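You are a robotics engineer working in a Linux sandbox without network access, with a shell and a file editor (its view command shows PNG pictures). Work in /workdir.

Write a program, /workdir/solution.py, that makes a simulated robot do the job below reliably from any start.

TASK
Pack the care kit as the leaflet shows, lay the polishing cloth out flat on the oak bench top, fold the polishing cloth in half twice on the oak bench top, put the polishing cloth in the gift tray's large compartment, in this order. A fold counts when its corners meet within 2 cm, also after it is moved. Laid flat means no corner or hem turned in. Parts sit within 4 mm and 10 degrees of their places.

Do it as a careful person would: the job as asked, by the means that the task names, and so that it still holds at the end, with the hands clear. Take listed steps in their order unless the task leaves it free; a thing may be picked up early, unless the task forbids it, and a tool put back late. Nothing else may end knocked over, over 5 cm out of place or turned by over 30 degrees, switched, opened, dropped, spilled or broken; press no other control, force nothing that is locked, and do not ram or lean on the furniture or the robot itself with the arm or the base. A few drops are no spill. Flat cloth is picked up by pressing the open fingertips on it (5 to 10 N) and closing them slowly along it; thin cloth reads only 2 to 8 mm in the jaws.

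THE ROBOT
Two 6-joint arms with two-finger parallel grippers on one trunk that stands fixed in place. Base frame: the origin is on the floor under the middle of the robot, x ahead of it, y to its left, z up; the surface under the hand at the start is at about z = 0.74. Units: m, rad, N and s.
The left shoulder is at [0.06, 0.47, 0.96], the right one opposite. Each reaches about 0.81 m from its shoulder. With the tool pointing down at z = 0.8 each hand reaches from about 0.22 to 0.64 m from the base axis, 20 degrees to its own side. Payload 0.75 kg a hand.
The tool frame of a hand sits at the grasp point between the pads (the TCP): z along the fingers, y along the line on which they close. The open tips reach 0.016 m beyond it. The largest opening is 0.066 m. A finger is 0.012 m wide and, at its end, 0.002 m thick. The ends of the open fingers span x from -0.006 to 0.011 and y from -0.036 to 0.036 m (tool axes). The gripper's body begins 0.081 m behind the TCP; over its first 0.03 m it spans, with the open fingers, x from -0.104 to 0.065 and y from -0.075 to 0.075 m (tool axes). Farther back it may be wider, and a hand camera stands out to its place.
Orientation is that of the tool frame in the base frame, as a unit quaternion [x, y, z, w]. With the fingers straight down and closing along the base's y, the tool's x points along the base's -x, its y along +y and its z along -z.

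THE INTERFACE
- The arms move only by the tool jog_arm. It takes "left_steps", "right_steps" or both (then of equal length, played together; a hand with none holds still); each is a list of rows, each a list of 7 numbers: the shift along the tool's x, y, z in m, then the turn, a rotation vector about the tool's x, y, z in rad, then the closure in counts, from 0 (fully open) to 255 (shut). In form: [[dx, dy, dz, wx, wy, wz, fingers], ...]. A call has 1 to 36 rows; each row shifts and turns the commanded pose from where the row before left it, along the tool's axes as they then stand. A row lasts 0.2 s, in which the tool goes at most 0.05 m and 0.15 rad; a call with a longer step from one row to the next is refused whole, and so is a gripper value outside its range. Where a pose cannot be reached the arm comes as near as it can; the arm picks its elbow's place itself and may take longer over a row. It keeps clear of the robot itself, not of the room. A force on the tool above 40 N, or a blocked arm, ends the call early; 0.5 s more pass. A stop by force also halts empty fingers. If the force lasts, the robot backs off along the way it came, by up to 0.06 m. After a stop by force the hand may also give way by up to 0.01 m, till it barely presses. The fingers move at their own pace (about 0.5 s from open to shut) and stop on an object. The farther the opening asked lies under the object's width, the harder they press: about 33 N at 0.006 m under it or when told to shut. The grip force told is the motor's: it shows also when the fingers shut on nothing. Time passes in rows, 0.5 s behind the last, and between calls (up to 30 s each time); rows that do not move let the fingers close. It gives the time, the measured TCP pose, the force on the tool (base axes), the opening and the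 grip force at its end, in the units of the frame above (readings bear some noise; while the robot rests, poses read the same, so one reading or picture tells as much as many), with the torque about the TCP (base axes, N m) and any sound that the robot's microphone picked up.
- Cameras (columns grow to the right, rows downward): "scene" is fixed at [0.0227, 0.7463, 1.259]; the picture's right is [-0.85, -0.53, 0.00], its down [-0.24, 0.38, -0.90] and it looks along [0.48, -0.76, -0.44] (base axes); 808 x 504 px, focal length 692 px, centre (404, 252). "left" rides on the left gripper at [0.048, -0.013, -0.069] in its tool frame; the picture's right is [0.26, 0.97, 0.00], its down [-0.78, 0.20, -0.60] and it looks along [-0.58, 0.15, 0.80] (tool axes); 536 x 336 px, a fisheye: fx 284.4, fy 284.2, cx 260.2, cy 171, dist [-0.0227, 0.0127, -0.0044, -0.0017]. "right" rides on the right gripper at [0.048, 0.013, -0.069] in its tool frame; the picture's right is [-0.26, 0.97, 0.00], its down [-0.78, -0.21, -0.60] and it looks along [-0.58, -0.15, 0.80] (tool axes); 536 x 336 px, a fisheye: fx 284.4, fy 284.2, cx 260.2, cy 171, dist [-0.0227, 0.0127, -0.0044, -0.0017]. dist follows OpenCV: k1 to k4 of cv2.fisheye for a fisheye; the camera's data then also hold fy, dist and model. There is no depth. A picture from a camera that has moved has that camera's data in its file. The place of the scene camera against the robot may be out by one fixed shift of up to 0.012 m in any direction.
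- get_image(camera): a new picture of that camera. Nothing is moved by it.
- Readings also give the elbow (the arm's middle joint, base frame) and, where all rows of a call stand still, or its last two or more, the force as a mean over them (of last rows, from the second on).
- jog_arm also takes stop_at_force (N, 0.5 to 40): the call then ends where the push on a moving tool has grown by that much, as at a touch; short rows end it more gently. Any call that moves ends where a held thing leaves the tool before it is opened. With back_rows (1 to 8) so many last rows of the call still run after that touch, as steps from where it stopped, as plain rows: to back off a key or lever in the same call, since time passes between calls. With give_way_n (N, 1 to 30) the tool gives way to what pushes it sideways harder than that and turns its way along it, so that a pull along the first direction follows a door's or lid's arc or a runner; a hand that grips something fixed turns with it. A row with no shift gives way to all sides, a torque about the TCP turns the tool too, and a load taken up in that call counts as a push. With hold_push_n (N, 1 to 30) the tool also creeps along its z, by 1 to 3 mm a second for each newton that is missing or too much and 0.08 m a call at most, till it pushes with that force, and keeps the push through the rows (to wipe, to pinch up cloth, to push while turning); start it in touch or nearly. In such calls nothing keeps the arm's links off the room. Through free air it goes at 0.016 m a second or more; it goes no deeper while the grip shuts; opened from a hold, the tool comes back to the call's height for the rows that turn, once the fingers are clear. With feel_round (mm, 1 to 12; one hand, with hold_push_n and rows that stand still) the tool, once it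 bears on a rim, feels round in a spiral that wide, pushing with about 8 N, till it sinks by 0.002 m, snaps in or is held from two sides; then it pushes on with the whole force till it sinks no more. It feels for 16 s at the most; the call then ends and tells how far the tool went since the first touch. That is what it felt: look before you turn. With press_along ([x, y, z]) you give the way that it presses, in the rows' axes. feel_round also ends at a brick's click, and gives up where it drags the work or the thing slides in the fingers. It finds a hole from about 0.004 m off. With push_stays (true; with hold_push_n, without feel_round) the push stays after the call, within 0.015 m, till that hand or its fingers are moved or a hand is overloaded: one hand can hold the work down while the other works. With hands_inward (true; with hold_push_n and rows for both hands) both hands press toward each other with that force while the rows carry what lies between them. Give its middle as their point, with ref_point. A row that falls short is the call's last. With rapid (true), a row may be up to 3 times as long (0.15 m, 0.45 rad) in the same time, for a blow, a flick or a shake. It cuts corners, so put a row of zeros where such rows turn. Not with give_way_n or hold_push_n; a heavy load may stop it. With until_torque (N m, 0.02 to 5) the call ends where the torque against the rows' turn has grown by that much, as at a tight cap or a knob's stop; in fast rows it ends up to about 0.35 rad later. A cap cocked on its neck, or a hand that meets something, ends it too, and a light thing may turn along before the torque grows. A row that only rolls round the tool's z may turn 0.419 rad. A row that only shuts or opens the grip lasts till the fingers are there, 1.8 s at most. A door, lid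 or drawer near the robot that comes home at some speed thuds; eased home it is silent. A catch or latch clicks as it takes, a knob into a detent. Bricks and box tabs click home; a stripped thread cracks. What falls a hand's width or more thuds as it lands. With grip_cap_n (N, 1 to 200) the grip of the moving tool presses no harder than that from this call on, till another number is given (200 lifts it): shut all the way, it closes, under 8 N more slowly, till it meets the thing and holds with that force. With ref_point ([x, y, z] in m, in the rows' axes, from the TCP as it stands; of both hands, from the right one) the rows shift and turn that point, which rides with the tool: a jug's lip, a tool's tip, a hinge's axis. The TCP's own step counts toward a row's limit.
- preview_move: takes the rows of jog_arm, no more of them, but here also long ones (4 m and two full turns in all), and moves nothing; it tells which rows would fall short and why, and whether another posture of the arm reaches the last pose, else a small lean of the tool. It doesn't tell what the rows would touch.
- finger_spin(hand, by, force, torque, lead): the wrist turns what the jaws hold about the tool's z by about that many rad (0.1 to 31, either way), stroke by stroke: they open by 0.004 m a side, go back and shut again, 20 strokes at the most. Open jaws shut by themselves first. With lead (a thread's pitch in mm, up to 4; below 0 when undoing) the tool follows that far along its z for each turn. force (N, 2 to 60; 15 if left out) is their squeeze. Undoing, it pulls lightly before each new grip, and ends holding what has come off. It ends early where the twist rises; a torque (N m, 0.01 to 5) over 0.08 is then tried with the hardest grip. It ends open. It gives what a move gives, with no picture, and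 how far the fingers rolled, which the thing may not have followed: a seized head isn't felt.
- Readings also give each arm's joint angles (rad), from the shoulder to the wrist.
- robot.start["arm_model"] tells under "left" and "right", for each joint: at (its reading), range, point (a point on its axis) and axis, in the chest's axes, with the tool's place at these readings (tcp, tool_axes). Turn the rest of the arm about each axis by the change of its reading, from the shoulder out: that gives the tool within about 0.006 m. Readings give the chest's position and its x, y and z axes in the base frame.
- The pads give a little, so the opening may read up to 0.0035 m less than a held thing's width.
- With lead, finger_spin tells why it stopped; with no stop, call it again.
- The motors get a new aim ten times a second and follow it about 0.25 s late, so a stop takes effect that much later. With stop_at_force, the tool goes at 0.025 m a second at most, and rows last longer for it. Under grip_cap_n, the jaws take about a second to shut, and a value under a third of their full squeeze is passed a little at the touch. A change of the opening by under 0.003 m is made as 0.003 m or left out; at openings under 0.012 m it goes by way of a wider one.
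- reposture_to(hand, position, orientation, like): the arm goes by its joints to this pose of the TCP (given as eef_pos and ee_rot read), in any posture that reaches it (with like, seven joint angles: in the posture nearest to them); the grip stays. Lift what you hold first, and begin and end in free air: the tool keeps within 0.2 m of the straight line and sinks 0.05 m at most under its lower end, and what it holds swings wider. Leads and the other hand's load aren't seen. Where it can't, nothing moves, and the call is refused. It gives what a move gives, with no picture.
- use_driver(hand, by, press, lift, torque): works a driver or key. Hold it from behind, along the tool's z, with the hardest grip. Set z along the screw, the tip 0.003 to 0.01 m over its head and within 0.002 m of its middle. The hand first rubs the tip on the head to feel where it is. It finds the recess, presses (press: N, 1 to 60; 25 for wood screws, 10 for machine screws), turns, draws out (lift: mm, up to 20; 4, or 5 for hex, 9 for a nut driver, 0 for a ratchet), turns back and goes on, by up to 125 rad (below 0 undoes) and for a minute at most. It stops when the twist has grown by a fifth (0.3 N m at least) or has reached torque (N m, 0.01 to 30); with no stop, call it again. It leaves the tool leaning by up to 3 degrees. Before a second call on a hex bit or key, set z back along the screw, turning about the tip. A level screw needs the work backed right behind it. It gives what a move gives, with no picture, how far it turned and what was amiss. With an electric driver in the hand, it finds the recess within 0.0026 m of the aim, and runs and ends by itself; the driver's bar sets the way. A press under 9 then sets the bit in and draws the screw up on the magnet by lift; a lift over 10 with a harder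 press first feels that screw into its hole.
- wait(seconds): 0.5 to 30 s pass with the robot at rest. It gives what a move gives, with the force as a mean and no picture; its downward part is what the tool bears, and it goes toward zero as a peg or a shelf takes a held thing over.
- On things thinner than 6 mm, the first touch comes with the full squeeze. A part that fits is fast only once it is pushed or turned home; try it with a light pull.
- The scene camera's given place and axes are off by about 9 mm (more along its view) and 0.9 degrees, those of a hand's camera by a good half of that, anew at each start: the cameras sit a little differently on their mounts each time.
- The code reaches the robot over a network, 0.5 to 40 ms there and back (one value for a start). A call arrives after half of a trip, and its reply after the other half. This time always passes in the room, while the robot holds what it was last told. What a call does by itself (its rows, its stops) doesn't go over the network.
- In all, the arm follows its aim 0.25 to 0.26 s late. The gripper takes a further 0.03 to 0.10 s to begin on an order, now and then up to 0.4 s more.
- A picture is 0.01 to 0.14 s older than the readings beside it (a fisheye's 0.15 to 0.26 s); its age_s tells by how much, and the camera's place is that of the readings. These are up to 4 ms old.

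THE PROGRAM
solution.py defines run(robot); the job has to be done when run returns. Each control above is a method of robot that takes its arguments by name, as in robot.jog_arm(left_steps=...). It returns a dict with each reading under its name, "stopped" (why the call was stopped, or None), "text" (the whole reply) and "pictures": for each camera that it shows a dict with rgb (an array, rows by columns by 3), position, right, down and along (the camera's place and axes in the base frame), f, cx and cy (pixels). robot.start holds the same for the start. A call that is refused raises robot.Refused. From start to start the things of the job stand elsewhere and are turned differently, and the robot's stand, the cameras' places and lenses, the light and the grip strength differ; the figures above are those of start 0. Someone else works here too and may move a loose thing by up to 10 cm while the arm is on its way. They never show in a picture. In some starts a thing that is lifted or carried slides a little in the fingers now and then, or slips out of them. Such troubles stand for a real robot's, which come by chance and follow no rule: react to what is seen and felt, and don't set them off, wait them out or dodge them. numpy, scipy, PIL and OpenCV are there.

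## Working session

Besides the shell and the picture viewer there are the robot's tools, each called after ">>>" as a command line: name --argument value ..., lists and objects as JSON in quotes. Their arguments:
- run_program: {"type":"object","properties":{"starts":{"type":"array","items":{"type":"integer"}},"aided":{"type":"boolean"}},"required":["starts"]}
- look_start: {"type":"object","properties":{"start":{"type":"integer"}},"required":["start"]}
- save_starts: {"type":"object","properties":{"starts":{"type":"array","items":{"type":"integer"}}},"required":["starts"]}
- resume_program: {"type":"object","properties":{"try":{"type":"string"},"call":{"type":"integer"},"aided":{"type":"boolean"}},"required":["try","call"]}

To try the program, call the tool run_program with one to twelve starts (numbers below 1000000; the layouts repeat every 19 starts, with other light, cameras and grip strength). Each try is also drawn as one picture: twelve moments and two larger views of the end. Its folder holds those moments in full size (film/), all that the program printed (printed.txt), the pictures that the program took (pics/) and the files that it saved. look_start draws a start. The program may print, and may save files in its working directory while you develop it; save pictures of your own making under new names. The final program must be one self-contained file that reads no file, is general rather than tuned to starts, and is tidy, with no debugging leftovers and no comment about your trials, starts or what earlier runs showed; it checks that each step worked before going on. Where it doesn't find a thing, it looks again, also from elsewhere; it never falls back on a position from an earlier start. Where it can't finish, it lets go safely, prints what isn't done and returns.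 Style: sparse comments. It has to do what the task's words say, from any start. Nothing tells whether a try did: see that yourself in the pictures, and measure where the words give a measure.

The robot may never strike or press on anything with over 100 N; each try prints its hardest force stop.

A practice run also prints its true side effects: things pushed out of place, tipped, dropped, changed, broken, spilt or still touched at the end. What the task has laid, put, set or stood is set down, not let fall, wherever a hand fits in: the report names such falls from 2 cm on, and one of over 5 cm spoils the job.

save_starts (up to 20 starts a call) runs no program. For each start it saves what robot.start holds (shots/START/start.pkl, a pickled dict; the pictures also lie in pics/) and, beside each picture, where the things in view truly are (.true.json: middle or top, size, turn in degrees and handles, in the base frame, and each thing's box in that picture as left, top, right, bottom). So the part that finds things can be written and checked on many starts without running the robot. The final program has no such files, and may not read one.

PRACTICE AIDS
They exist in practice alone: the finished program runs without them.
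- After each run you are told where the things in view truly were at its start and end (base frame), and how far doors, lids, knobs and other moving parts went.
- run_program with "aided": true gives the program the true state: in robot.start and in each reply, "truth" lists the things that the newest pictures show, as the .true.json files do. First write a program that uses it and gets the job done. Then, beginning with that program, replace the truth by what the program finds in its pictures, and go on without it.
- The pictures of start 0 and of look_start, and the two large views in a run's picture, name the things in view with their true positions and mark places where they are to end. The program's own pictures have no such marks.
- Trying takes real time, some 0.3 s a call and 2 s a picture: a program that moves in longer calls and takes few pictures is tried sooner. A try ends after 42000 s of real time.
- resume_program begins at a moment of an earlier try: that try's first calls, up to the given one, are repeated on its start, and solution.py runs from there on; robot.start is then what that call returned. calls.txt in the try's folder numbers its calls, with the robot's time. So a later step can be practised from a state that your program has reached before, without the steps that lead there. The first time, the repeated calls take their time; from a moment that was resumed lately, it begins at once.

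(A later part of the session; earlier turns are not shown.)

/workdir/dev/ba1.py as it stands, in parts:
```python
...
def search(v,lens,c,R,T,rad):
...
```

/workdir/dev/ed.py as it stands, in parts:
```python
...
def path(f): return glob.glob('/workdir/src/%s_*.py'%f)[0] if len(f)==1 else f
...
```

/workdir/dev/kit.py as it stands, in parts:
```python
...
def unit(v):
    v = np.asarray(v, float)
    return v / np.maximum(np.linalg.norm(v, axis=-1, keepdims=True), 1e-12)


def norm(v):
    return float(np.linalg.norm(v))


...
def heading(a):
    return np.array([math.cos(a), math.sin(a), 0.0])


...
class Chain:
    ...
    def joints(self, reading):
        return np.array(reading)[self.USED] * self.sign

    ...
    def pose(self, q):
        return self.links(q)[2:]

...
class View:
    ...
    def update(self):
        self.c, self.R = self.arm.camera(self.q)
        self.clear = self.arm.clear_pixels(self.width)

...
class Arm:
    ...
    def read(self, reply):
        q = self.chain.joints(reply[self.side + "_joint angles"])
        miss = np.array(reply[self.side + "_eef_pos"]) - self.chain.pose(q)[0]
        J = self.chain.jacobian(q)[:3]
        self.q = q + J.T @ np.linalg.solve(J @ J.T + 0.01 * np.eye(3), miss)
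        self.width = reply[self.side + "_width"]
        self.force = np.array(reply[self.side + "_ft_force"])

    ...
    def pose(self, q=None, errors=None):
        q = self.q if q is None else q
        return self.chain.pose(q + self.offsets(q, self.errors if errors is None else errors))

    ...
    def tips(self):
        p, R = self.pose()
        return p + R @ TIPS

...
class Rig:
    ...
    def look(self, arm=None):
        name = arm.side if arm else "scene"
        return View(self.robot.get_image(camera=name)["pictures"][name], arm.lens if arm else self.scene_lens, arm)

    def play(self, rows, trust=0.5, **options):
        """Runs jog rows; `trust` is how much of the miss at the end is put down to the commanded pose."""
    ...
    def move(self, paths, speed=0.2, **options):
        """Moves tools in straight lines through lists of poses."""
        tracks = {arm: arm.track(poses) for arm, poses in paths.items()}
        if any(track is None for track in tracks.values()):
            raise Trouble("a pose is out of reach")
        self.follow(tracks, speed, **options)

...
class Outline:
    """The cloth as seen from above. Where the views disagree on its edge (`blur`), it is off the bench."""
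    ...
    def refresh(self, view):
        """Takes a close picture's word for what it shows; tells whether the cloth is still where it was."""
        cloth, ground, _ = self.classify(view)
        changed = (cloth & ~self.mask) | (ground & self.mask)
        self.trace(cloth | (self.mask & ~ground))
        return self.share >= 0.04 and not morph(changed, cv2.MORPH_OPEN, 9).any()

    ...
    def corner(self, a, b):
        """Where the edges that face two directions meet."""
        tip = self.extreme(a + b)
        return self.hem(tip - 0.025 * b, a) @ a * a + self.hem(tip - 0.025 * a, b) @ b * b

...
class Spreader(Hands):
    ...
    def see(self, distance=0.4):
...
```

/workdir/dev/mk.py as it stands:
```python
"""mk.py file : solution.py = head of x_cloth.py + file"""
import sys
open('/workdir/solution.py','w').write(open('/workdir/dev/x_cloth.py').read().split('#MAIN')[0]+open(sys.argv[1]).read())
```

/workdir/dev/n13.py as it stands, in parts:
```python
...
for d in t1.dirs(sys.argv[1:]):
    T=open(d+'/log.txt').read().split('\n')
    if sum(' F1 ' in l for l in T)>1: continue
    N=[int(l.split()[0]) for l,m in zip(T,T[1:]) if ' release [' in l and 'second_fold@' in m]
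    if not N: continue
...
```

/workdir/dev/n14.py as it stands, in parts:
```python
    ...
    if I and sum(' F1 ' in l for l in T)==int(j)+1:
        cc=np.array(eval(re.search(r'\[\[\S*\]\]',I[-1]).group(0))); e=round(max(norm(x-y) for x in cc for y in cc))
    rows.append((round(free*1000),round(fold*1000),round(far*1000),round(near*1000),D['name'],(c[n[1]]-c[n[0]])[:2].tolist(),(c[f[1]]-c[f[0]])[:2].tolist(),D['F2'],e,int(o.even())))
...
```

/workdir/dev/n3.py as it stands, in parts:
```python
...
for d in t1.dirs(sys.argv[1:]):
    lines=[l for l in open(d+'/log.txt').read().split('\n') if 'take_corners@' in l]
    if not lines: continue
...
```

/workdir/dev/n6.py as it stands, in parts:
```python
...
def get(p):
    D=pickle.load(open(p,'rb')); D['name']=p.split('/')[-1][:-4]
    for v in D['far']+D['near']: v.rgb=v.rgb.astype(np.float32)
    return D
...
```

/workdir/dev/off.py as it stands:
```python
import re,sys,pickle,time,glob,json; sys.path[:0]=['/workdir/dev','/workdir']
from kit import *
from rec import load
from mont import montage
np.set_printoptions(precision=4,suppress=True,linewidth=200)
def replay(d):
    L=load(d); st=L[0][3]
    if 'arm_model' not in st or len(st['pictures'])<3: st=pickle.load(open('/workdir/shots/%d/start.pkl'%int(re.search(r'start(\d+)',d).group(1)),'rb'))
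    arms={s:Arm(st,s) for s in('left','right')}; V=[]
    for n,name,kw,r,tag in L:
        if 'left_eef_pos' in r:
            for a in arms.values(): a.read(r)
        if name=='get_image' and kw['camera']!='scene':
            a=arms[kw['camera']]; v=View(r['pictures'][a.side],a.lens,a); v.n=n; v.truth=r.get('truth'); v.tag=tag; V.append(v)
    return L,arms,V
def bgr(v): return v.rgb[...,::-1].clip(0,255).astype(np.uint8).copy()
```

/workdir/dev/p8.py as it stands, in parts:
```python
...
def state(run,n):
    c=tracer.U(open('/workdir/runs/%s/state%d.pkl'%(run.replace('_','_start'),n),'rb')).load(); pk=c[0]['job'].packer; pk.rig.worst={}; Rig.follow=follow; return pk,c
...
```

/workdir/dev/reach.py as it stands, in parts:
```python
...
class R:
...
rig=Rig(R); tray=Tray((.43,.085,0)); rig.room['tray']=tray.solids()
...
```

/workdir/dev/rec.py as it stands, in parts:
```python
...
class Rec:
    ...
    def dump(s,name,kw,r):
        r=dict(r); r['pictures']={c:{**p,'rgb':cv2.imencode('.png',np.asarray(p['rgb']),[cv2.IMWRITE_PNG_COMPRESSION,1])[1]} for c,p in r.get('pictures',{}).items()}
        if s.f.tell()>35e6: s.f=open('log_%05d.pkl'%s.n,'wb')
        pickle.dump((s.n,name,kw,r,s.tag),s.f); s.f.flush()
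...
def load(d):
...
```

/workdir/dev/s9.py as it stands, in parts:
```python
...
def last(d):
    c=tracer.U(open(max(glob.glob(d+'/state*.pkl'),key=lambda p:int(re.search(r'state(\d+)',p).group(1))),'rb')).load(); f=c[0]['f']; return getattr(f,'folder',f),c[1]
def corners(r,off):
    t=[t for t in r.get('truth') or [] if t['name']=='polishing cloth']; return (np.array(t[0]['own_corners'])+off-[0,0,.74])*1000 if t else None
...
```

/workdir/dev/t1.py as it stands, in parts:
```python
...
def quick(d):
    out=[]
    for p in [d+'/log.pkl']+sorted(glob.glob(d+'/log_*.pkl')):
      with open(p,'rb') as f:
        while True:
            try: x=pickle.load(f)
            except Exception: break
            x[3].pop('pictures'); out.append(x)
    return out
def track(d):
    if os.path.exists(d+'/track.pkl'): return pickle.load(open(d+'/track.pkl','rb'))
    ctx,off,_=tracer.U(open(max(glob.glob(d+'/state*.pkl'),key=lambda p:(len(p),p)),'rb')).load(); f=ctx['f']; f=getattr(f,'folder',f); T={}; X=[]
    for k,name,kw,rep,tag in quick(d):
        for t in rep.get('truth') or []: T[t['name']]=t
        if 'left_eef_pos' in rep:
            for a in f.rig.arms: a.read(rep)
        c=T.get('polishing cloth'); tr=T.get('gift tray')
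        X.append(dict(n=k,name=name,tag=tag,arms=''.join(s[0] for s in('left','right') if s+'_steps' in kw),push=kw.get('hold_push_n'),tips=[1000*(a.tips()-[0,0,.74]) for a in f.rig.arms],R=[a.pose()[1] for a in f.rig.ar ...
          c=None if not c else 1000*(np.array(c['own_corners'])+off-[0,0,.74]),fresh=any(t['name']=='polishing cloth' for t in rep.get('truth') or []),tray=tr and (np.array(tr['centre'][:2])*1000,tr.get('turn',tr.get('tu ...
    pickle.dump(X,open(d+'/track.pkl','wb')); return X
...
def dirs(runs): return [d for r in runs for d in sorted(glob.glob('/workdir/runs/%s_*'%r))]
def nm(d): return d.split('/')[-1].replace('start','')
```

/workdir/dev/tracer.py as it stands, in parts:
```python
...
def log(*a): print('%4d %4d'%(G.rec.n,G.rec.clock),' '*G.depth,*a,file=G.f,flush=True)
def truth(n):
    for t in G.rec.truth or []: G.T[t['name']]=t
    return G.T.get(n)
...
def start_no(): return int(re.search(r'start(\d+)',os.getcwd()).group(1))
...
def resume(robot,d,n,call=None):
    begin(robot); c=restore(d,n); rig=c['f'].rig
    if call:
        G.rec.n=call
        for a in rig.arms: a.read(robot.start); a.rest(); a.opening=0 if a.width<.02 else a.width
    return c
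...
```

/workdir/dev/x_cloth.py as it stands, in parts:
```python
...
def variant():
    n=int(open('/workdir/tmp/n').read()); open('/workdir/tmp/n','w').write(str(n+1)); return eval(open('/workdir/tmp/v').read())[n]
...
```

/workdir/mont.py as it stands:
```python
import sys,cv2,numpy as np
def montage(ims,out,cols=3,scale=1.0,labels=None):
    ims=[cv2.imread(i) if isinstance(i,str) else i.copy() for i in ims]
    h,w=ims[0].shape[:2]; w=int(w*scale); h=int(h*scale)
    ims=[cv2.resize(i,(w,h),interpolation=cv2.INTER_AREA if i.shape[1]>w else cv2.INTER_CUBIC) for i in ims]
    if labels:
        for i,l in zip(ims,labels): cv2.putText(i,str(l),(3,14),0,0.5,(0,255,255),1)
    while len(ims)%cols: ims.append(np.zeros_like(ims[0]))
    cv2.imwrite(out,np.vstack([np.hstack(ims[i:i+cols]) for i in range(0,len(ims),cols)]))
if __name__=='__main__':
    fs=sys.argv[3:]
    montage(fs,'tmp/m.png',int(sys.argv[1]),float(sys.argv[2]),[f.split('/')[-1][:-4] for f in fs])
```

View /workdir/tmp/m.png

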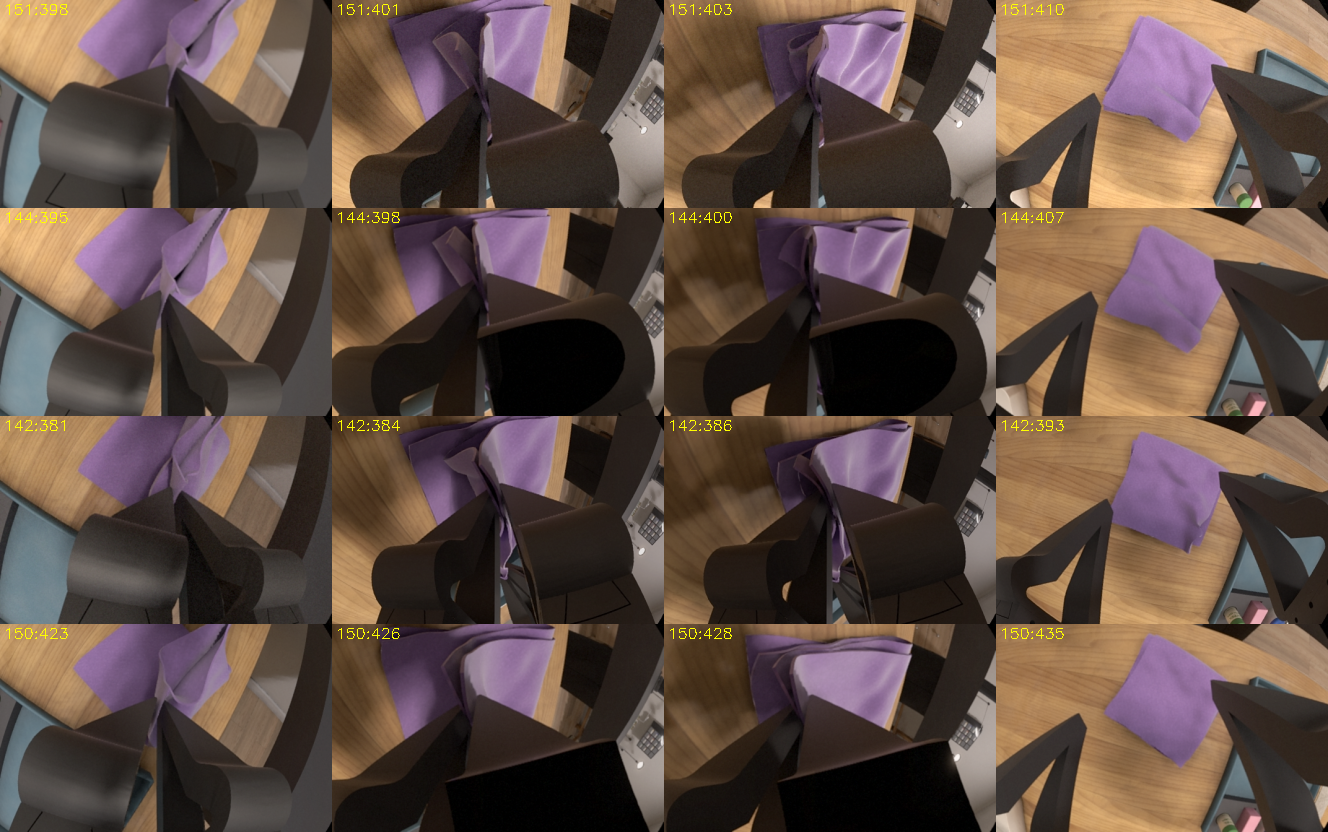

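```bash
cd /workdir/dev; cat n13.py | head -20; sed -n 1,14p s9.py; cat > n15.py <<'EOF'
"""n15.py RUNS: cache clamp data into tmp/clamp/"""
from off import *
import t1,os
from s9 import last,corners
os.makedirs('/workdir/tmp/clamp',exist_ok=True)
def slim(v):
    v.update(); v=copy.copy(v); v.arm=None; v.truth=None; v.rgb=v.rgb.astype(np.float16); return v
for d in t1.dirs(sys.argv[1:]):
    T=open(d+'/log.txt').read().split('\n')
    if sum(' F1 ' in l for l in T)!=1 or sum('take_corners@' in l for l in T)!=1 or not any(' IN ' in l for l in T): continue
    f,off=last(d); L,arms,V=replay(d)
    for x in f.rig.arms: arms[x.side].errors=x.errors
    rng=lambda l:(int(re.search(r'@(\d+)',l).group(1)),int(l.split()[0]))
    cs=lambda l:np.array(eval(re.search(r'\[\[\S*\]\]',l).group(0)))
    i=[i for i,l in enumerate(T) if 'take_corners@' in l][0]; n0,n1=rng(T[i]); m0,m1=rng([x for x in T[:i] if ' see@' in x][-1]); e=rng([x for x in T if 'second_fold@' in x][0])[1]
    S=[]
    for n,name,kw,r,tag in L:
        if m1<n<=e and 'left_eef_pos' in r:
            for a in arms.values(): a.read(r)
            S.append(dict(n=n,name=name,tips={s:a.tips() for s,a in arms.items()},R={s:a.pose()[1] for s,a in arms.items()},truth=r.get('truth'),pics=list(r.get('pictures',{}))))
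    pickle.dump(dict(far=[slim(v) for v in V if m0<v.n<=m1],near=[slim(v) for v in V if m1<v.n<=e],S=S,off=off,n0=n0,n1=n1,c=cs(T[i]),
        PAT=cs([T[k-1] for k,l in enumerate(T) if ' PAT ' in l][0]),END=cs([T[k-1] for k,l in enumerate(T) if ' IN ' in l][-1])),open('/workdir/tmp/clamp/%s.pkl'%t1.nm(d),'wb'))
EOF
(python3 n15.py 174 158 2>&1 | tail -3 & python3 n15.py 172 150 2>&1 | tail -3; wait); ls ../tmp/clamp | wc -l
```

```text
from off import *
import t1
from s9 import last,corners
rows=[]
for d in t1.dirs(sys.argv[1:]):
    T=open(d+'/log.txt').read().split('\n')
    if sum(' F1 ' in l for l in T)>1: continue
    N=[int(l.split()[0]) for l,m in zip(T,T[1:]) if ' release [' in l and 'second_fold@' in m]
    if not N: continue
    f,off=last(d); L=load(d); A=f.rig.right; P=[x for x in L if x[1]=='get_image' and x[0]<=N[0]][-2:]; o=[]
    for x in P:
        A.read([y for y in L if y[0]<x[0] and 'right_eef_pos' in y[3]][-1][3]); t=(A.tips()-[0,0,.74])*1000; c=corners(x[3],off); o+=[t,c[2]-t,c[1]-t]
    rows.append((round((o[4]-o[5])[1]),t1.nm(d),*[str(v.round().astype(int).tolist()).replace(' ','') for v in (o[3]-o[0],o[1],o[4],o[2])]))
print('c2-c1 y | hand move | c2 rel tips before, after | c1 before')
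for r in sorted(rows): print(*r)
from off import *
import tracer
from tracer import mm
def last(d):
    c=tracer.U(open(max(glob.glob(d+'/state*.pkl'),key=lambda p:int(re.search(r'state(\d+)',p).group(1))),'rb')).load(); f=c[0]['f']; return getattr(f,'folder',f),c[1]
def corners(r,off):
    t=[t for t in r.get('truth') or [] if t['name']=='polishing cloth']; return (np.array(t[0]['own_corners'])+off-[0,0,.74])*1000 if t else None
if __name__=='__main__':
  print('per hand: miss at touch (own frame), drift in gather | asym at 2cm, 9cm (x, z), hanging, final')
  for d in sorted(sum((glob.glob('/workdir/runs/%s_*'%r) for r in sys.argv[1:]),[])):
    lines=open(d+'/log.txt').read().split('\n'); g=lambda p:[l for l in lines if p in l and 'RAISED' not in l]
    if not g('first_fold@'): continue
    f,off=last(d); i=lines.index(g('take_midline@')[0]); n1=int(lines[i].split()[0]); n0=int(re.search(r'see@(\d+)',[l for l in lines[:i] if 'see@' in l][-1]).group(1))
    L,arms,V=replay(d)
46
```

```bash
cd /workdir/dev; cat > n16.py <<'EOF'
from n6 import *
from s9 import corners
I=lambda v:str(np.round(v).astype(int).tolist()).replace(' ','')
rows=[]
for p in sorted(glob.glob('/workdir/tmp/clamp/*.pkl')):
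    D=get(p); S=D['S']; o=Outline(D['far']); a=heading(o.yaw()); out=-np.cross(UP,a); o.refresh(D['near'][0]); o.refresh(D['near'][1]); k=o.corner(-a,out)*1000
    C=lambda s:corners(s,D['off']); T=lambda s:(s['tips']['right']-[0,0,.74])*1000
    S=[s for s in S if C(s) is not None]
    i=max(i for i,s in enumerate(S) if s['n']<=D['n1']); h=max(i for i,s in enumerate(S) if s['n']<=D['near'][1].n); rel=S[-3]
    e=D['END']; sp=max(norm(x-y) for x in e for y in e)
    rows.append(((D['PAT'][1]-D['PAT'][0])[0],D['name'],I((k-C(S[h])[1])[:2]),I((C(S[i])-C(S[h]))[1]),I((T(S[i])-k+27*out-17*a)),I(C(S[i])[1]-T(S[i])),'|',I(C(rel)[1]-T(rel)),I(T(rel)-C(rel)[0]),'|',I(D['PAT'][2]-D['PAT'][0]),I(e[1]-e[0]),round(sp)))
print([ (s['name'][:3],len(s['pics'])) for s in S][:12])
print('c1x@PAT | seen-true, c1 moved, tips-aim, c1-tips | release c1-tips, tips-c0 | c2@PAT c1@END spread')
for r in sorted(rows):
    if r[1][:2]=='17': print(*r)
print()
for r in sorted(rows):
    if r[1][:2]=='15': print(*r)
EOF
python3 n16.py
```

```text
[('jog', 0), ('jog', 0), ('jog', 0), ('jog', 0), ('jog', 0), ('jog', 0), ('jog', 0), ('jog', 0), ('jog', 0), ('jog', 0), ('jog', 0), ('jog', 0)]
c1x@PAT | seen-true, c1 moved, tips-aim, c1-tips | release c1-tips, tips-c0 | c2@PAT c1@END spread
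-9 172_201 [3,4] [1,-2,7] [3,3,11] [-22,-36,-3] | [14,-35,7] [-17,35,16] | [1,-3,4] [-5,0,7] 14
-6 172_204 [6,1] [0,-4,7] [1,1,9] [-24,-34,-1] | [9,-34,13] [-14,35,17] | [-3,-5,7] [-5,1,9] 14
-5 172_209 [5,4] [0,-4,6] [2,0,10] [-24,-35,-3] | [5,-38,10] [-12,39,17] | [2,-2,2] [-5,3,9] 12
-4 174_1004 [5,1] [1,-3,10] [2,1,10] [-23,-32,1] | [9,-32,12] [-12,36,15] | [1,2,3] [0,2,9] 12
-3 174_148 [4,-1] [3,-5,11] [3,-1,11] [-21,-30,1] | [11,-30,13] [-15,36,16] | [2,2,4] [-1,0,7] 10
-2 174_1010 [5,1] [3,-4,8] [3,0,11] [-21,-32,-2] | [12,-27,14] [-18,34,16] | [0,-3,3] [-1,-1,9] 10
-2 174_143 [5,3] [1,-3,10] [2,0,11] [-23,-33,0] | [16,-30,9] [-18,34,17] | [2,-3,3] [-4,3,7] 11
0 172_206 [1,1] [-1,-2,7] [1,0,9] [-21,-30,-1] | [12,-33,9] [-13,37,16] | [1,3,3] [1,-7,6] 10
0 174_150 [7,-5] [2,-5,8] [2,-2,9] [-23,-25,0] | [6,-26,12] [-8,36,15] | [2,5,3] [4,-7,6] 10
1 172_210 [2,1] [0,-3,9] [2,1,10] [-21,-32,0] | [17,-32,12] [-15,36,16] | [7,-1,3] [-1,2,5] 8
1 174_149 [5,0] [1,-3,10] [1,2,10] [-22,-32,1] | [12,-30,13] [-15,34,16] | [7,3,4] [-2,1,9] 10
2 172_200 [3,-2] [4,-4,6] [3,0,10] [-18,-29,-3] | [12,-27,13] [-13,34,17] | [4,-3,4] [0,2,8] 8
2 174_146 [0,-6] [2,-3,8] [3,1,12] [-18,-26,-3] | [13,-26,12] [-16,31,14] | [5,2,2] [1,2,8] 10
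3 172_202 [12,2] [3,-4,9] [2,0,11] [-28,-33,-1] | [10,-33,11] [-8,38,16] | [6,2,2] [-3,-2,6] 12
3 172_215 [-1,-6] [0,-2,8] [3,0,12] [-19,-23,-3] | [11,-28,8] [-18,31,16] | [4,4,5] [2,1,6] 7
4 174_142 [-1,0] [3,-6,10] [1,0,10] [-14,-34,1] | [23,-32,10] [-28,34,17] | [1,5,3] [-1,-14,0] 18
5 172_203 [4,-3] [4,-7,9] [3,0,12] [-20,-30,-2] | [13,-29,11] [-17,29,16] | [12,-1,2] [-7,-2,6] 17
5 172_208 [1,0] [2,-4,8] [2,1,10] [-18,-32,-1] | [15,-34,11] [-17,38,18] | [10,2,3] [-7,-8,8] 16
6 172_207 [5,-7] [2,-3,7] [2,1,10] [-23,-25,-2] | [6,-26,11] [-10,33,16] | [14,10,3] [1,-6,8] 12
6 174_145 [6,2] [0,-2,8] [2,0,10] [-26,-32,-1] | [10,-32,10] [-13,39,17] | [8,-1,0] [-5,2,11] 12
6 174_147 [5,0] [3,-5,9] [2,1,11] [-21,-33,-1] | [11,-30,12] [-13,37,16] | [9,1,0] [-5,2,10] 14
9 174_144 [-1,-3] [4,-6,8] [3,0,11] [-16,-30,-2] | [13,-30,14] [-18,37,17] | [8,7,0] [9,-17,0] 19
10 172_205 [8,1] [6,-5,9] [4,-2,11] [-23,-31,-1] | [10,-28,11] [-8,38,17] | [17,26,0] [-2,-10,7] 23
19 174_151 [4,5] [0,-5,5] [-1,0,9] [-21,-37,-3] | [4,-36,16] [-14,41,16] | [30,9,0] [4,-19,5] 34

-5 158_140 [3,-1] [1,-5,8] [2,0,10] [-21,-31,-1] | [13,-31,10] [-20,35,12] | [-2,1,3] [-3,10,7] 13
-4 158_133 [5,0] [2,-5,8] [2,1,11] [-22,-33,-2] | [7,-35,11] [-16,38,13] | [-1,1,4] [0,9,7] 14
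-3 150_123 [1,1] [3,-5,10] [0,1,11] [-15,-34,0] | [18,-31,12] [-28,36,12] | [-6,-1,8] [4,-5,8] 14
-3 158_134 [1,-3] [4,-7,9] [1,-2,10] [-15,-30,0] | [14,-30,12] [-19,36,13] | [0,3,5] [-3,4,10] 12
-3 158_135 [2,-6] [2,-5,7] [2,0,10] [-19,-26,-2] | [13,-25,13] [-19,34,11] | [-4,3,4] [-2,1,8] 11
-2 150_126 [8,-2] [4,-6,9] [2,0,11] [-23,-31,-1] | [8,-30,11] [-11,39,13] | [-1,4,5] [-2,3,6] 8
-2 150_127 [2,-3] [2,-3,8] [2,1,11] [-19,-28,-2] | [16,-27,12] [-20,33,13] | [0,4,4] [0,2,8] 9
-2 158_132 [0,-3] [0,-2,8] [3,0,11] [-20,-26,-2] | [13,-31,11] [-21,37,13] | [1,4,7] [5,-3,9] 11
-2 158_137 [0,4] [2,-4,9] [3,0,10] [-18,-35,0] | [18,-34,10] [-22,38,13] | [0,2,4] [-2,2,10] 13
-2 158_141 [8,-1] [3,-7,10] [1,0,11] [-23,-32,0] | [9,-29,14] [-13,32,13] | [3,3,2] [-6,11,9] 16
-1 150_118 [-1,-2] [1,-3,7] [2,0,11] [-17,-29,-3] | [16,-31,11] [-21,39,13] | [1,9,4] [8,-1,7] 11
0 150_129 [2,-8] [0,-4,9] [1,0,11] [-21,-23,-1] | [10,-28,12] [-16,33,12] | [7,6,2] [1,-3,5] 7
0 158_136 [2,-2] [4,-1,11] [4,1,11] [-19,-27,1] | [16,-25,13] [-22,30,13] | [6,7,5] [0,2,6] 7
0 158_138 [2,-6] [2,-4,9] [2,-1,11] [-19,-24,-1] | [15,-25,12] [-18,34,12] | [5,8,5] [11,-7,6] 14
0 158_139 [-3,-5] [3,-5,9] [3,-2,12] [-14,-25,-2] | [15,-30,6] [-21,39,16] | [0,7,7] [3,1,9] 10
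2 150_119 [2,-4] [2,-5,9] [1,-1,10] [-18,-27,0] | [13,-26,13] [-21,29,12] | [5,6,0] [0,5,11] 12
2 150_121 [7,-1] [3,-6,7] [2,0,11] [-23,-33,-3] | [10,-30,11] [-11,39,14] | [7,6,3] [0,-1,6] 6
2 150_125 [-2,-6] [3,-5,8] [2,1,11] [-14,-27,-2] | [18,-28,10] [-18,39,13] | [5,6,4] [3,-1,7] 8
3 150_120 [-2,-9] [2,-3,10] [2,-2,10] [-16,-19,1] | [12,-24,7] [-13,38,13] | [7,12,3] [0,9,8] 15
3 158_130 [0,-4] [4,-5,9] [4,0,10] [-17,-28,0] | [16,-28,11] [-22,29,14] | [-3,-1,3] [-1,-4,4] 12
6 150_128 [8,0] [3,-5,10] [2,-1,10] [-24,-31,1] | [11,-29,14] [-12,45,12] | [13,17,7] [9,-5,7] 12
8 158_131 [8,-4] [2,-9,6] [0,-1,9] [-23,-31,-2] | [5,-33,5] [-11,32,13] | [21,20,0] [3,-12,2] 32
```

```bash
cd /workdir; cat dev/x_v.py; ls runs/174_start151/state* | tail -12 | tr '\n' ' '
```

```text
import inspect as _i,textwrap
def patch(name,*pairs):
    src=textwrap.dedent(re.search(r'\n    def %s\(.*?\n(?=\n    def |\n\n)'%name,open(kit.__file__).read(),re.S).group(0))
    for a,b in zip(pairs[::2],pairs[1::2]): assert a in src,a; src=src.replace(a,b)
    ns={}; exec(src,kit.__dict__,ns); setattr(Folder,name,ns[name]); trace(Folder,name)
@guarded
def run(robot):
    V=variant(); f=at_state(robot,V[0]); G.ctx['f']=f
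    for st in V[1:]: exec(st,globals(),locals())
    f.second_fold(f.see(.25),0.01); G.ctx['after']='F2'; f.pat(f.see(.25))
def spy(f,marks=(3,5,6,9,11,13,16)):
    _p=f.press
    def press(arm,steps,force):
        del f.press; rig=f.rig; t=at(arm.tips(),.745)
        for d,tw,sl in itertools.product((.16,.2,.24),(.3,.5,.7),(1.1,.95,.8)):
            q=viewpoint(rig,f.main,t,d,tw,sl,tw,(-0.33,-0.12,0.94))
            if q is not None and rig.route(f.main,q,OPEN) is not None: log('spy',d,tw,sl); rig.go(f.main,q,OPEN,alone=False,still=1); break
        def rep():
            rig.look(f.main); R=arm.pose()[1]; log('SPY',mm(arm.tips()-R[:,1]*np.sign(R[2,1])*arm.width/2-[0,0,.74]),mm(arm.width),arm.force.round(),cloth())
        rep()
        for a,b in zip((0,)+marks,marks): _p(arm,steps[a:b],force); rep()
        raise SystemError('spied')
    f.press=press; import tracer; tracer.save=lambda:0
runs/174_start151/state285.pkl runs/174_start151/state311.pkl runs/174_start151/state325.pkl runs/174_start151/state338.pkl runs/174_start151/state362.pkl runs/174_start151/state374.pkl runs/174_start151/state40.pkl runs/174_start151/state405.pkl runs/174_start151/state426.pkl runs/174_start151/state440.pkl runs/174_start151/state450.pkl runs/174_start151/state72.pkl 
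```

```bash
cd /workdir/dev; cat tracer.py | cut -c1-220; cat rec.py | cut -c1-200; sed -n 1,62p x_cloth.py | cut -c1-200 | grep -n -i "release\|at_state\|variant" -A3 | head -40
```

```text
"""dev harness: traces kit methods into log.txt, saves states for resuming"""
import sys,os,re,time,pickle,functools,traceback,io; sys.path[:0]=['/workdir/dev']
import kit
from kit import *
from rec import Rec
np.set_printoptions(precision=4,suppress=True,linewidth=200)
class G: rec=None; depth=0; T={}; off=np.zeros(3); f=None; ctx={}; base=0
def mm(v): return np.round(np.asarray(v)*1000).astype(int).tolist()
def log(*a): print('%4d %4d'%(G.rec.n,G.rec.clock),' '*G.depth,*a,file=G.f,flush=True)
def truth(n):
    for t in G.rec.truth or []: G.T[t['name']]=t
    return G.T.get(n)
def cloth():
    c=truth('polishing cloth')
    return '' if not c else '%s %.2f'%(str(mm(np.array(c['own_corners'])+G.off-[0,0,.74])).replace(' ',''),c['lies_open'])
def start_no(): return int(re.search(r'start(\d+)',os.getcwd()).group(1))
class P(pickle.Pickler):
    def persistent_id(s,o):
        if isinstance(o,Rec): return 'rec'
        if isinstance(o,View): return 'view'
kit.Lens.__getstate__=lambda s:{k:v for k,v in s.__dict__.items() if k!='grid'}
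def _set(s,d): s.__dict__.update(d); s.grid=s.rays(np.dstack(np.meshgrid(np.arange(s.shape[1]),np.arange(s.shape[0]))))
kit.Lens.__setstate__=_set
class U(pickle.Unpickler):
    def persistent_load(s,k): return G.rec if k=='rec' else None
def save():
    with open('state%d.pkl'%G.rec.n,'wb') as f: P(f).dump((G.ctx,G.off,G.T))
def restore(d,n):
    G.ctx,G.off,G.T=U(open('/workdir/runs/%s/state%d.pkl'%(d,n),'rb')).load(); G.rec.n=n; return G.ctx
def begin(robot):
    G.rec=Rec(robot); G.f=open('log.txt','w'); return G.rec
def brief(r):
    if isinstance(r,Outline): return 'share %.2f'%r.share+(' c%s short %d '%(mm(r.centre[:2]),r.shortfall()[0]*1000) if r.share>.04 else '')
    if isinstance(r,Basket): return '%s %.0f'%(mm(r.place[:2]),math.degrees(r.yaw))
    if isinstance(r,np.ndarray): return str(mm(r)) if r.size<4 else ''
    if isinstance(r,Arm): return r.side
    if isinstance(r,(bool,np.bool_,str)): return str(r)
    if isinstance(r,float): return '%.3f'%r
    if hasattr(r,'brief'): return r.brief()
    return ''
def trace(cls,names,saving=(),state=cloth):
    for n in names.split():
        def w(fn,n=n):
            @functools.wraps(fn)
            def g(s,*a,**k):
                if n in saving: save()
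                n0=G.rec.n; G.depth+=1; tag=G.rec.tag; G.rec.tag=n
                try: r=fn(s,*a,**k)
                except Exception as e:
                    G.depth-=1; G.rec.tag=tag; log('%s@%d'%(n,n0),'RAISED',repr(e)[:110]); raise
                G.depth-=1; G.rec.tag=tag; log('%s@%d'%(n,n0),brief(a[0]) if a and isinstance(a[0],(Arm,str)) else '',brief(r),'w%.1f/%.1f'%tuple(x.width*1000 for x in s.rig.arms),state()); return r
            return g
        setattr(cls,n,w(getattr(cls,n)))
_follow=Rig.follow
def follow(s,tracks,*a,**k):
    for arm,t in tracks.items():
        t=[arm.goal]+list(t)
        if len(t)==2: t=list(np.linspace(t[0],t[1],6))
        t=t[::max(1,len(t)//12)]+t[-1:]
        pts=np.vstack([p+np.vstack([finger_points(round(arm.width,3)),HAND_BODY])@R.T for p,R in map(arm.pose,t)])
        for n,so in s.room.items():
            if n not in('bench','unseen') and so and n not in G.ctx.get('quiet',()):
                g=min(x.gaps(pts).min() for x in so)
                if g<.003: log('  near',arm.side,n,round(g*1000))
    T={a:[a.goal]+list(tracks.get(a,[a.goal]*len(next(iter(tracks.values()))))) for a in s.arms}
    g=min(s.apart(s.left,a,b) for a,b in list(zip(T[s.left],T[s.right]))[::3])
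    if g<0: log('  arms apart',round(g*1000))
    try: return _follow(s,tracks,*a,**k)
    except Stopped as e: log('  stopped',str(e)[:100]); raise
Rig.follow=follow
def guarded(fn):
    def run(robot):
        try: fn(robot)
        except Exception as ex:
            log('EXC',repr(ex),[(f.name,f.lineno) for f in traceback.extract_tb(ex.__traceback__) if f.name!='g'][1:])
    return run
def cached(rig):
    """calibration and bench of starts 0-18 from the stored survey"""
    E,pl,T=pickle.load(open('/workdir/tmp/cal%d.pkl'%start_no(),'rb')); bench,basket=pickle.load(open('/workdir/tmp/bench%d.pkl'%start_no(),'rb'))
    for a in rig.arms: a.errors=E[a.side]
    tray=Tray(pl); G.off=at(pl[:2]-T['gift tray']['centre'][:2],0); G.T=T
    rig.room.update(bench.solids,tray=tray.solids(),basket=basket.solids())
    return tray,bench,basket
def resume(robot,d,n,call=None):
    begin(robot); c=restore(d,n); rig=c['f'].rig
    if call:
        G.rec.n=call
        for a in rig.arms: a.read(robot.start); a.rest(); a.opening=0 if a.width<.02 else a.width
    return c
def pic(*cs):
    for c in cs or ['scene']: G.rec.get_image(camera=c)
    log('pic',*[mm(a.tips()-[0,0,.74]) for a in G.ctx['f'].rig.arms],cloth())
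def stepwise(rig,*cs):
    mv=rig.move
    def move(paths,*a,**k):
        for i in range(len(next(iter(paths.values())))):
            mv({x:p[i:i+1] for x,p in paths.items()},*a,**k); pic(*cs)
    rig.move=move
import glob,pickle,time,cv2,numpy as np
class Rec:
    """dev proxy: logs every call"""
    def __init__(s,robot):
        s.r=robot; s.start=robot.start; s.Refused=robot.Refused; s.n=0; s.clock=0; s.tag=''
        s.f=open('log.pkl','wb'); s.dump('start',{},robot.start); s.truth=robot.start.get('truth'); s.t0=time.time()
    def dump(s,name,kw,r):
        r=dict(r); r['pictures']={c:{**p,'rgb':cv2.imencode('.png',np.asarray(p['rgb']),[cv2.IMWRITE_PNG_COMPRESSION,1])[1]} for c,p in r.get('pictures',{}).items()}
        if s.f.tell()>35e6: s.f=open('log_%05d.pkl'%s.n,'wb')
        pickle.dump((s.n,name,kw,r,s.tag),s.f); s.f.flush()
    def __getattr__(s,name):
        fn=getattr(s.r,name)
        def call(**kw):
            s.n+=1
            r=fn(**kw)
            if r.get('truth'): s.truth=r['truth']
            if 'clock' in r: s.clock=r['clock']; s.last=r
            s.dump(name,kw,r); return r
        return call
def load(d):
    out=[]
    for p in [d+'/log.pkl']+sorted(glob.glob(d+'/log_*.pkl')):
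      with open(p,'rb') as f:
        while True:
            try: x=pickle.load(f)
            except Exception: break
            for p in x[3]['pictures'].values(): p['rgb']=cv2.imdecode(p['rgb'],1)
            out.append(x)
    return out
35:    if G.rec.tag in ('first_fold','second_fold'): s.look(s.right); log('release',*[mm(x.tips()-[0,0,.74]) for x in arms],cloth())
36-    _grip(s,arms,*a,**k)
37-Rig.grip=grip
38-_play=Rig.play
--
40:    if G.rec.tag=='second_fold' and len(rows)==2 and len(rows[s.left])==2: s.look(s.right); log('release',*[mm(x.tips()-[0,0,.74]) for x in rows],cloth())
41-    _play(s,rows,*a,**k)
42-Rig.play=play
43-_tm=Folder.take_midline
--
46:def at_state(robot,run):
47-    d='%s_start%d'%(run,start_no()); t=robot.start['clock']
48-    N=[int(re.search(r'state(\d+)',p).group(1)) for p in glob.glob('/workdir/runs/%s/state*.pkl'%d)]
49-    call=min((abs(float(l.split()[1])-t),-int(l.split()[0])) for l in open('/workdir/runs/%s/calls.txt'%d) if l[0].isdigit())[1]*-1
--
60:def variant():
61-    n=int(open('/workdir/tmp/n').read()); open('/workdir/tmp/n','w').write(str(n+1)); return eval(open('/workdir/tmp/v').read())[n]
62-#MAIN
```

```bash
cd /workdir/dev; cat > x_rel.py <<'EOF'
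def c3(f):
    f.rig.look(f.main); c=np.array(truth('polishing cloth')['own_corners'])+G.off-[0,0,.74]
    log('REL tips',mm(f.main.tips()-[0,0,.74]-c[0]),'c0',mm(c[0]),'c3',mm(c[3]-c[0]),'c2',mm(c[2]-c[0]),'c1',mm(c[1]-c[0]),'max',mm(max(norm(a-b) for a in c for b in c)))
@guarded
def run(robot):
    V=variant(); d='%s_start%d'%(V[0],start_no()); T=open('/workdir/runs/%s/log.txt'%d).read().split('\n')
    N=[int(l.split()[0]) for l,m in zip(T,T[1:]) if ' release [' in l and 'second_fold@' in m][0]
    n=max(k for k in (int(re.search(r'state(\d+)',p).group(1)) for p in glob.glob('/workdir/runs/%s/state*.pkl'%d)) if k<N)
    f=resume(robot,d,n,N)['f']; f=getattr(f,'folder',f); G.ctx['f']=f; G.ctx.pop('after',None); rig,main,helper=f.rig,f.main,f.helper; Rig.play=_play
    cache='/workdir/tmp/prev_%s.pkl'%d
    if not os.path.exists(cache):
        from rec import load
        pickle.dump([x[3] for x in load('/workdir/runs/'+d) if x[1]=='jog_arm' and x[0]<N][-2],open(cache,'wb'))
    prev=pickle.load(open(cache,'rb'))
    for a in rig.arms:
        a.lead=np.clip(10*(a.q-a.chain.joints(prev[a.side+'_joint angles'])),-a.LAG,a.LAG); a.command=a.chain.pose(a.q+a.lead)
    ahead,out,goals=heading(0),f.out,[helper,main]
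    def opn(arms=goals,ws=(0.009,0.018)):
        rig.play({arm: f.rows(arm, [((p + (arm is main) * R[:, 1] * np.sign(R[2, 1]) * w / 2, R), w) for w in ws]) for arm in arms for p, R in [arm.aim()]}, trust=0)
    def back(arms=goals,path=((0.015,0.004),(0.032,0.012),(0.036,0.06)),speed=.05):
        rig.move({arm: [(p + (m[0]*ahead+(m[2] if len(m)>2 else 0)*out if arm is main else 0.3*m[0]*ahead) + m[1] * UP, R) for m in path] for arm in arms for p, R in [arm.aim()]}, speed)
    f.last_seen,f.tail=at(main.tips(),0)-.05*ahead-.04*out,unit(ahead+out); C=lambda:c3(f)
    C()
    for st in V[1:]: exec(st,dict(globals(),**locals()))
    C(); f.pat(f.see(.25)); C()
EOF
python3 mk.py x_rel.py
cat > ../tmp/v <<'EOF'
[('174','opn();C();rig.look(helper);back(path=((.008,.002),));C();back(path=((.008,.002),));C();back(path=((.008,.004),));C();rig.look(helper);back(path=((.008,.004),));C();back(path=((.004,.048),))'),
('174','opn();back()'),
('174','opn([main]);back([main]);C();opn([helper]);back([helper])'),
('174','opn();back(path=((.01,.004,-.01),(.025,.012,-.02),(.03,.06,-.02)))'),
('174','opn();back(path=((.01,.004,.015),(.025,.012,.03),(.03,.06,.035)))'),
]
EOF
echo 0 > ../tmp/n; grep " release \[" ../runs/174_start151/log.txt ../runs/174_start144/log.txt ../runs/172_start205/log.txt ../runs/158_start131/log.txt ../runs/150_start128/log.txt | cut -c1-60
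```

```text
../runs/174_start151/log.txt: 360  652    release [293, -71,
../runs/174_start151/log.txt: 403  732    release [428, -108
../runs/174_start144/log.txt: 355  590    release [290, -74,
../runs/174_start144/log.txt: 400  670    release [418, -99,
../runs/172_start205/log.txt: 190  361    release [295, -73,
../runs/172_start205/log.txt: 233  441    release [427, -95,
../runs/158_start131/log.txt: 366  646    release [298, -72,
../runs/158_start131/log.txt: 409  724    release [428, -103
../runs/150_start128/log.txt: 380  648    release [287, -70,
../runs/150_start128/log.txt: 423  728    release [411, -85,
```

>>> resume_program --try "174_start151" --call 403 --aided true

```text
start 151: the program ran to its end; ended at 762 s after 28 calls; force stops 0; side effects: care basket was pushed out of place; picture: runs/175_start151/film.png
truly, at the start (base frame, m): silver dip jar middle [0.404, 0.25, 0.772], turned -83.0 degrees; gem wash bottle middle [0.462, 0.25, 0.786], turned 39.0 degrees; rouge stick middle [0.344, 0.35, 0.75], turned -1.0 degrees; polish stick middle [0.411, 0.314, 0.772], turned 106.0 degrees; buffing block middle [0.3, 0.213, 0.764], turned 91.0 degrees; polishing cloth middle [0.632, -0.434, 0.759], its own corners [[0.709, -0.332, 0.781], [0.531, -0.367, 0.745], [0.547, -0.526, 0.745], [0.723, -0.481, 0.747]], 41% lying open; oak bench top top [0.645, 0.085, 0.74], turned -90.0 degrees; gift tray's large compartment top [0.396, 0.085, 0.745], turned -90.0 degrees; gift tray middle [0.43, 0.085, 0.753], turned -90.0 degrees; care goods board middle [0.44, 0.265, 0.744], turned -90.0 degrees; small basket middle [0.628, -0.433, 0.77], turned -85.0 degrees
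truly, at the end (base frame, m): silver dip jar middle [0.518, 0.128, 0.769], turned -117.0 degrees; gem wash bottle middle [0.519, 0.08, 0.783], turned -25.0 degrees; rouge stick middle [0.518, 0.176, 0.777], turned 138.0 degrees; polish stick middle [0.519, -0.004, 0.777], turned 132.0 degrees; buffing block middle [0.52, 0.035, 0.768], turned 89.0 degrees; polishing cloth middle [0.388, -0.155, 0.746], its own corners [[0.426, -0.235, 0.741], [0.44, -0.234, 0.745], [0.447, -0.232, 0.743], [0.424, -0.231, 0.744]], 27% lying open; oak bench top top [0.645, 0.085, 0.74], turned -90.0 degrees; gift tray's large compartment top [0.395, 0.085, 0.745], turned -90.0 degrees; gift tray middle [0.43, 0.085, 0.753], turned -90.0 degrees; care goods board middle [0.44, 0.265, 0.744], turned -90.0 degrees; small basket middle [0.718, -0.481, 0.77], turned -91.0 degrees
```

>>> resume_program --try "174_start151" --call 403 --aided true

```text
start 151: the program ran to its end; ended at 759 s after 17 calls; force stops 0; side effects: care basket was pushed out of place; picture: runs/176_start151/film.png
truly, at the start (base frame, m): silver dip jar middle [0.404, 0.25, 0.772], turned -83.0 degrees; gem wash bottle middle [0.462, 0.25, 0.786], turned 39.0 degrees; rouge stick middle [0.344, 0.35, 0.75], turned -1.0 degrees; polish stick middle [0.411, 0.314, 0.772], turned 106.0 degrees; buffing block middle [0.3, 0.213, 0.764], turned 91.0 degrees; polishing cloth middle [0.632, -0.434, 0.759], its own corners [[0.709, -0.332, 0.781], [0.531, -0.367, 0.745], [0.547, -0.526, 0.745], [0.723, -0.481, 0.747]], 41% lying open; oak bench top top [0.645, 0.085, 0.74], turned -90.0 degrees; gift tray's large compartment top [0.396, 0.085, 0.745], turned -90.0 degrees; gift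 tray middle [0.43, 0.085, 0.753], turned -90.0 degrees; care goods board middle [0.44, 0.265, 0.744], turned -90.0 degrees; small basket middle [0.628, -0.433, 0.77], turned -85.0 degrees
truly, at the end (base frame, m): silver dip jar middle [0.518, 0.128, 0.769], turned -117.0 degrees; gem wash bottle middle [0.519, 0.08, 0.783], turned -25.0 degrees; rouge stick middle [0.518, 0.176, 0.777], turned 138.0 degrees; polish stick middle [0.519, -0.004, 0.777], turned 132.0 degrees; buffing block middle [0.52, 0.035, 0.768], turned 89.0 degrees; polishing cloth middle [0.389, -0.154, 0.746], its own corners [[0.425, -0.235, 0.741], [0.444, -0.231, 0.747], [0.459, -0.226, 0.741], [0.424, -0.231, 0.743]], 27% lying open; oak bench top top [0.645, 0.085, 0.74], turned -90.0 degrees; gift tray's large compartment top [0.395, 0.085, 0.745], turned -90.0 degrees; gift tray middle [0.43, 0.085, 0.753], turned -90.0 degrees; care goods board middle [0.44, 0.265, 0.744], turned -90.0 degrees; small basket middle [0.718, -0.481, 0.77], turned -91.0 degrees
```

```bash
cd /workdir/dev; grep -h "REL\|EXC" ../runs/175_*/log.txt ../runs/176_*/log.txt | cut -c1-200; python3 - <<'EOF'
from off import *
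L=load(glob.glob('/workdir/runs/175_*')[0]); P=[(n,p['rgb'][...,::-1]) for n,name,kw,r,t in L if name=='get_image' for p in r['pictures'].values()][:9]
montage([(255*(p/255)**.75).astype(np.uint8) for n,p in P],'/workdir/tmp/m.png',3,.8,[str(n) for n,p in P])
EOF
```

```text
 404    0  REL tips [-14, 41, 16] c0 [426, -235, 1] c3 [-1, 5, 2] c2 [-7, 4, 33] c1 [-10, 5, 32] max 34
 406  734  REL tips [-18, 37, 19] c0 [424, -236, 1] c3 [-1, 5, 3] c2 [-12, 13, 36] c1 [-15, 11, 37] max 41
 409  735  REL tips [-10, 37, 21] c0 [424, -236, 1] c3 [-1, 5, 3] c2 [4, 15, 37] c1 [-1, 14, 39] max 41
 411  736  REL tips [-3, 38, 24] c0 [424, -236, 1] c3 [-1, 5, 3] c2 [12, 16, 35] c1 [5, 15, 36] max 40
 413  737  REL tips [6, 39, 30] c0 [424, -236, 1] c3 [-1, 5, 3] c2 [17, 16, 33] c1 [8, 13, 33] max 40
 416  737  REL tips [12, 39, 34] c0 [424, -236, 1] c3 [-1, 5, 3] c2 [17, 14, 31] c1 [9, 11, 31] max 38
 418  739  REL tips [17, 39, 79] c0 [424, -236, 1] c3 [-1, 5, 2] c2 [24, 11, 19] c1 [14, 7, 22] max 33
 431  762  REL tips [8, 15, 68] c0 [426, -235, 1] c3 [-2, 4, 3] c2 [21, 3, 2] c1 [14, 1, 4] max 23
 404    0  REL tips [-13, 41, 16] c0 [426, -235, 1] c3 [-1, 5, 2] c2 [-7, 4, 33] c1 [-10, 5, 32] max 34
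 407  736  REL tips [16, 35, 75] c0 [426, -235, 1] c3 [-2, 5, 2] c2 [29, 13, 6] c1 [15, 8, 19] max 32
 420  758  REL tips [18, 14, 70] c0 [425, -235, 1] c3 [-1, 4, 2] c2 [34, 9, 0] c1 [19, 4, 6] max 35
```

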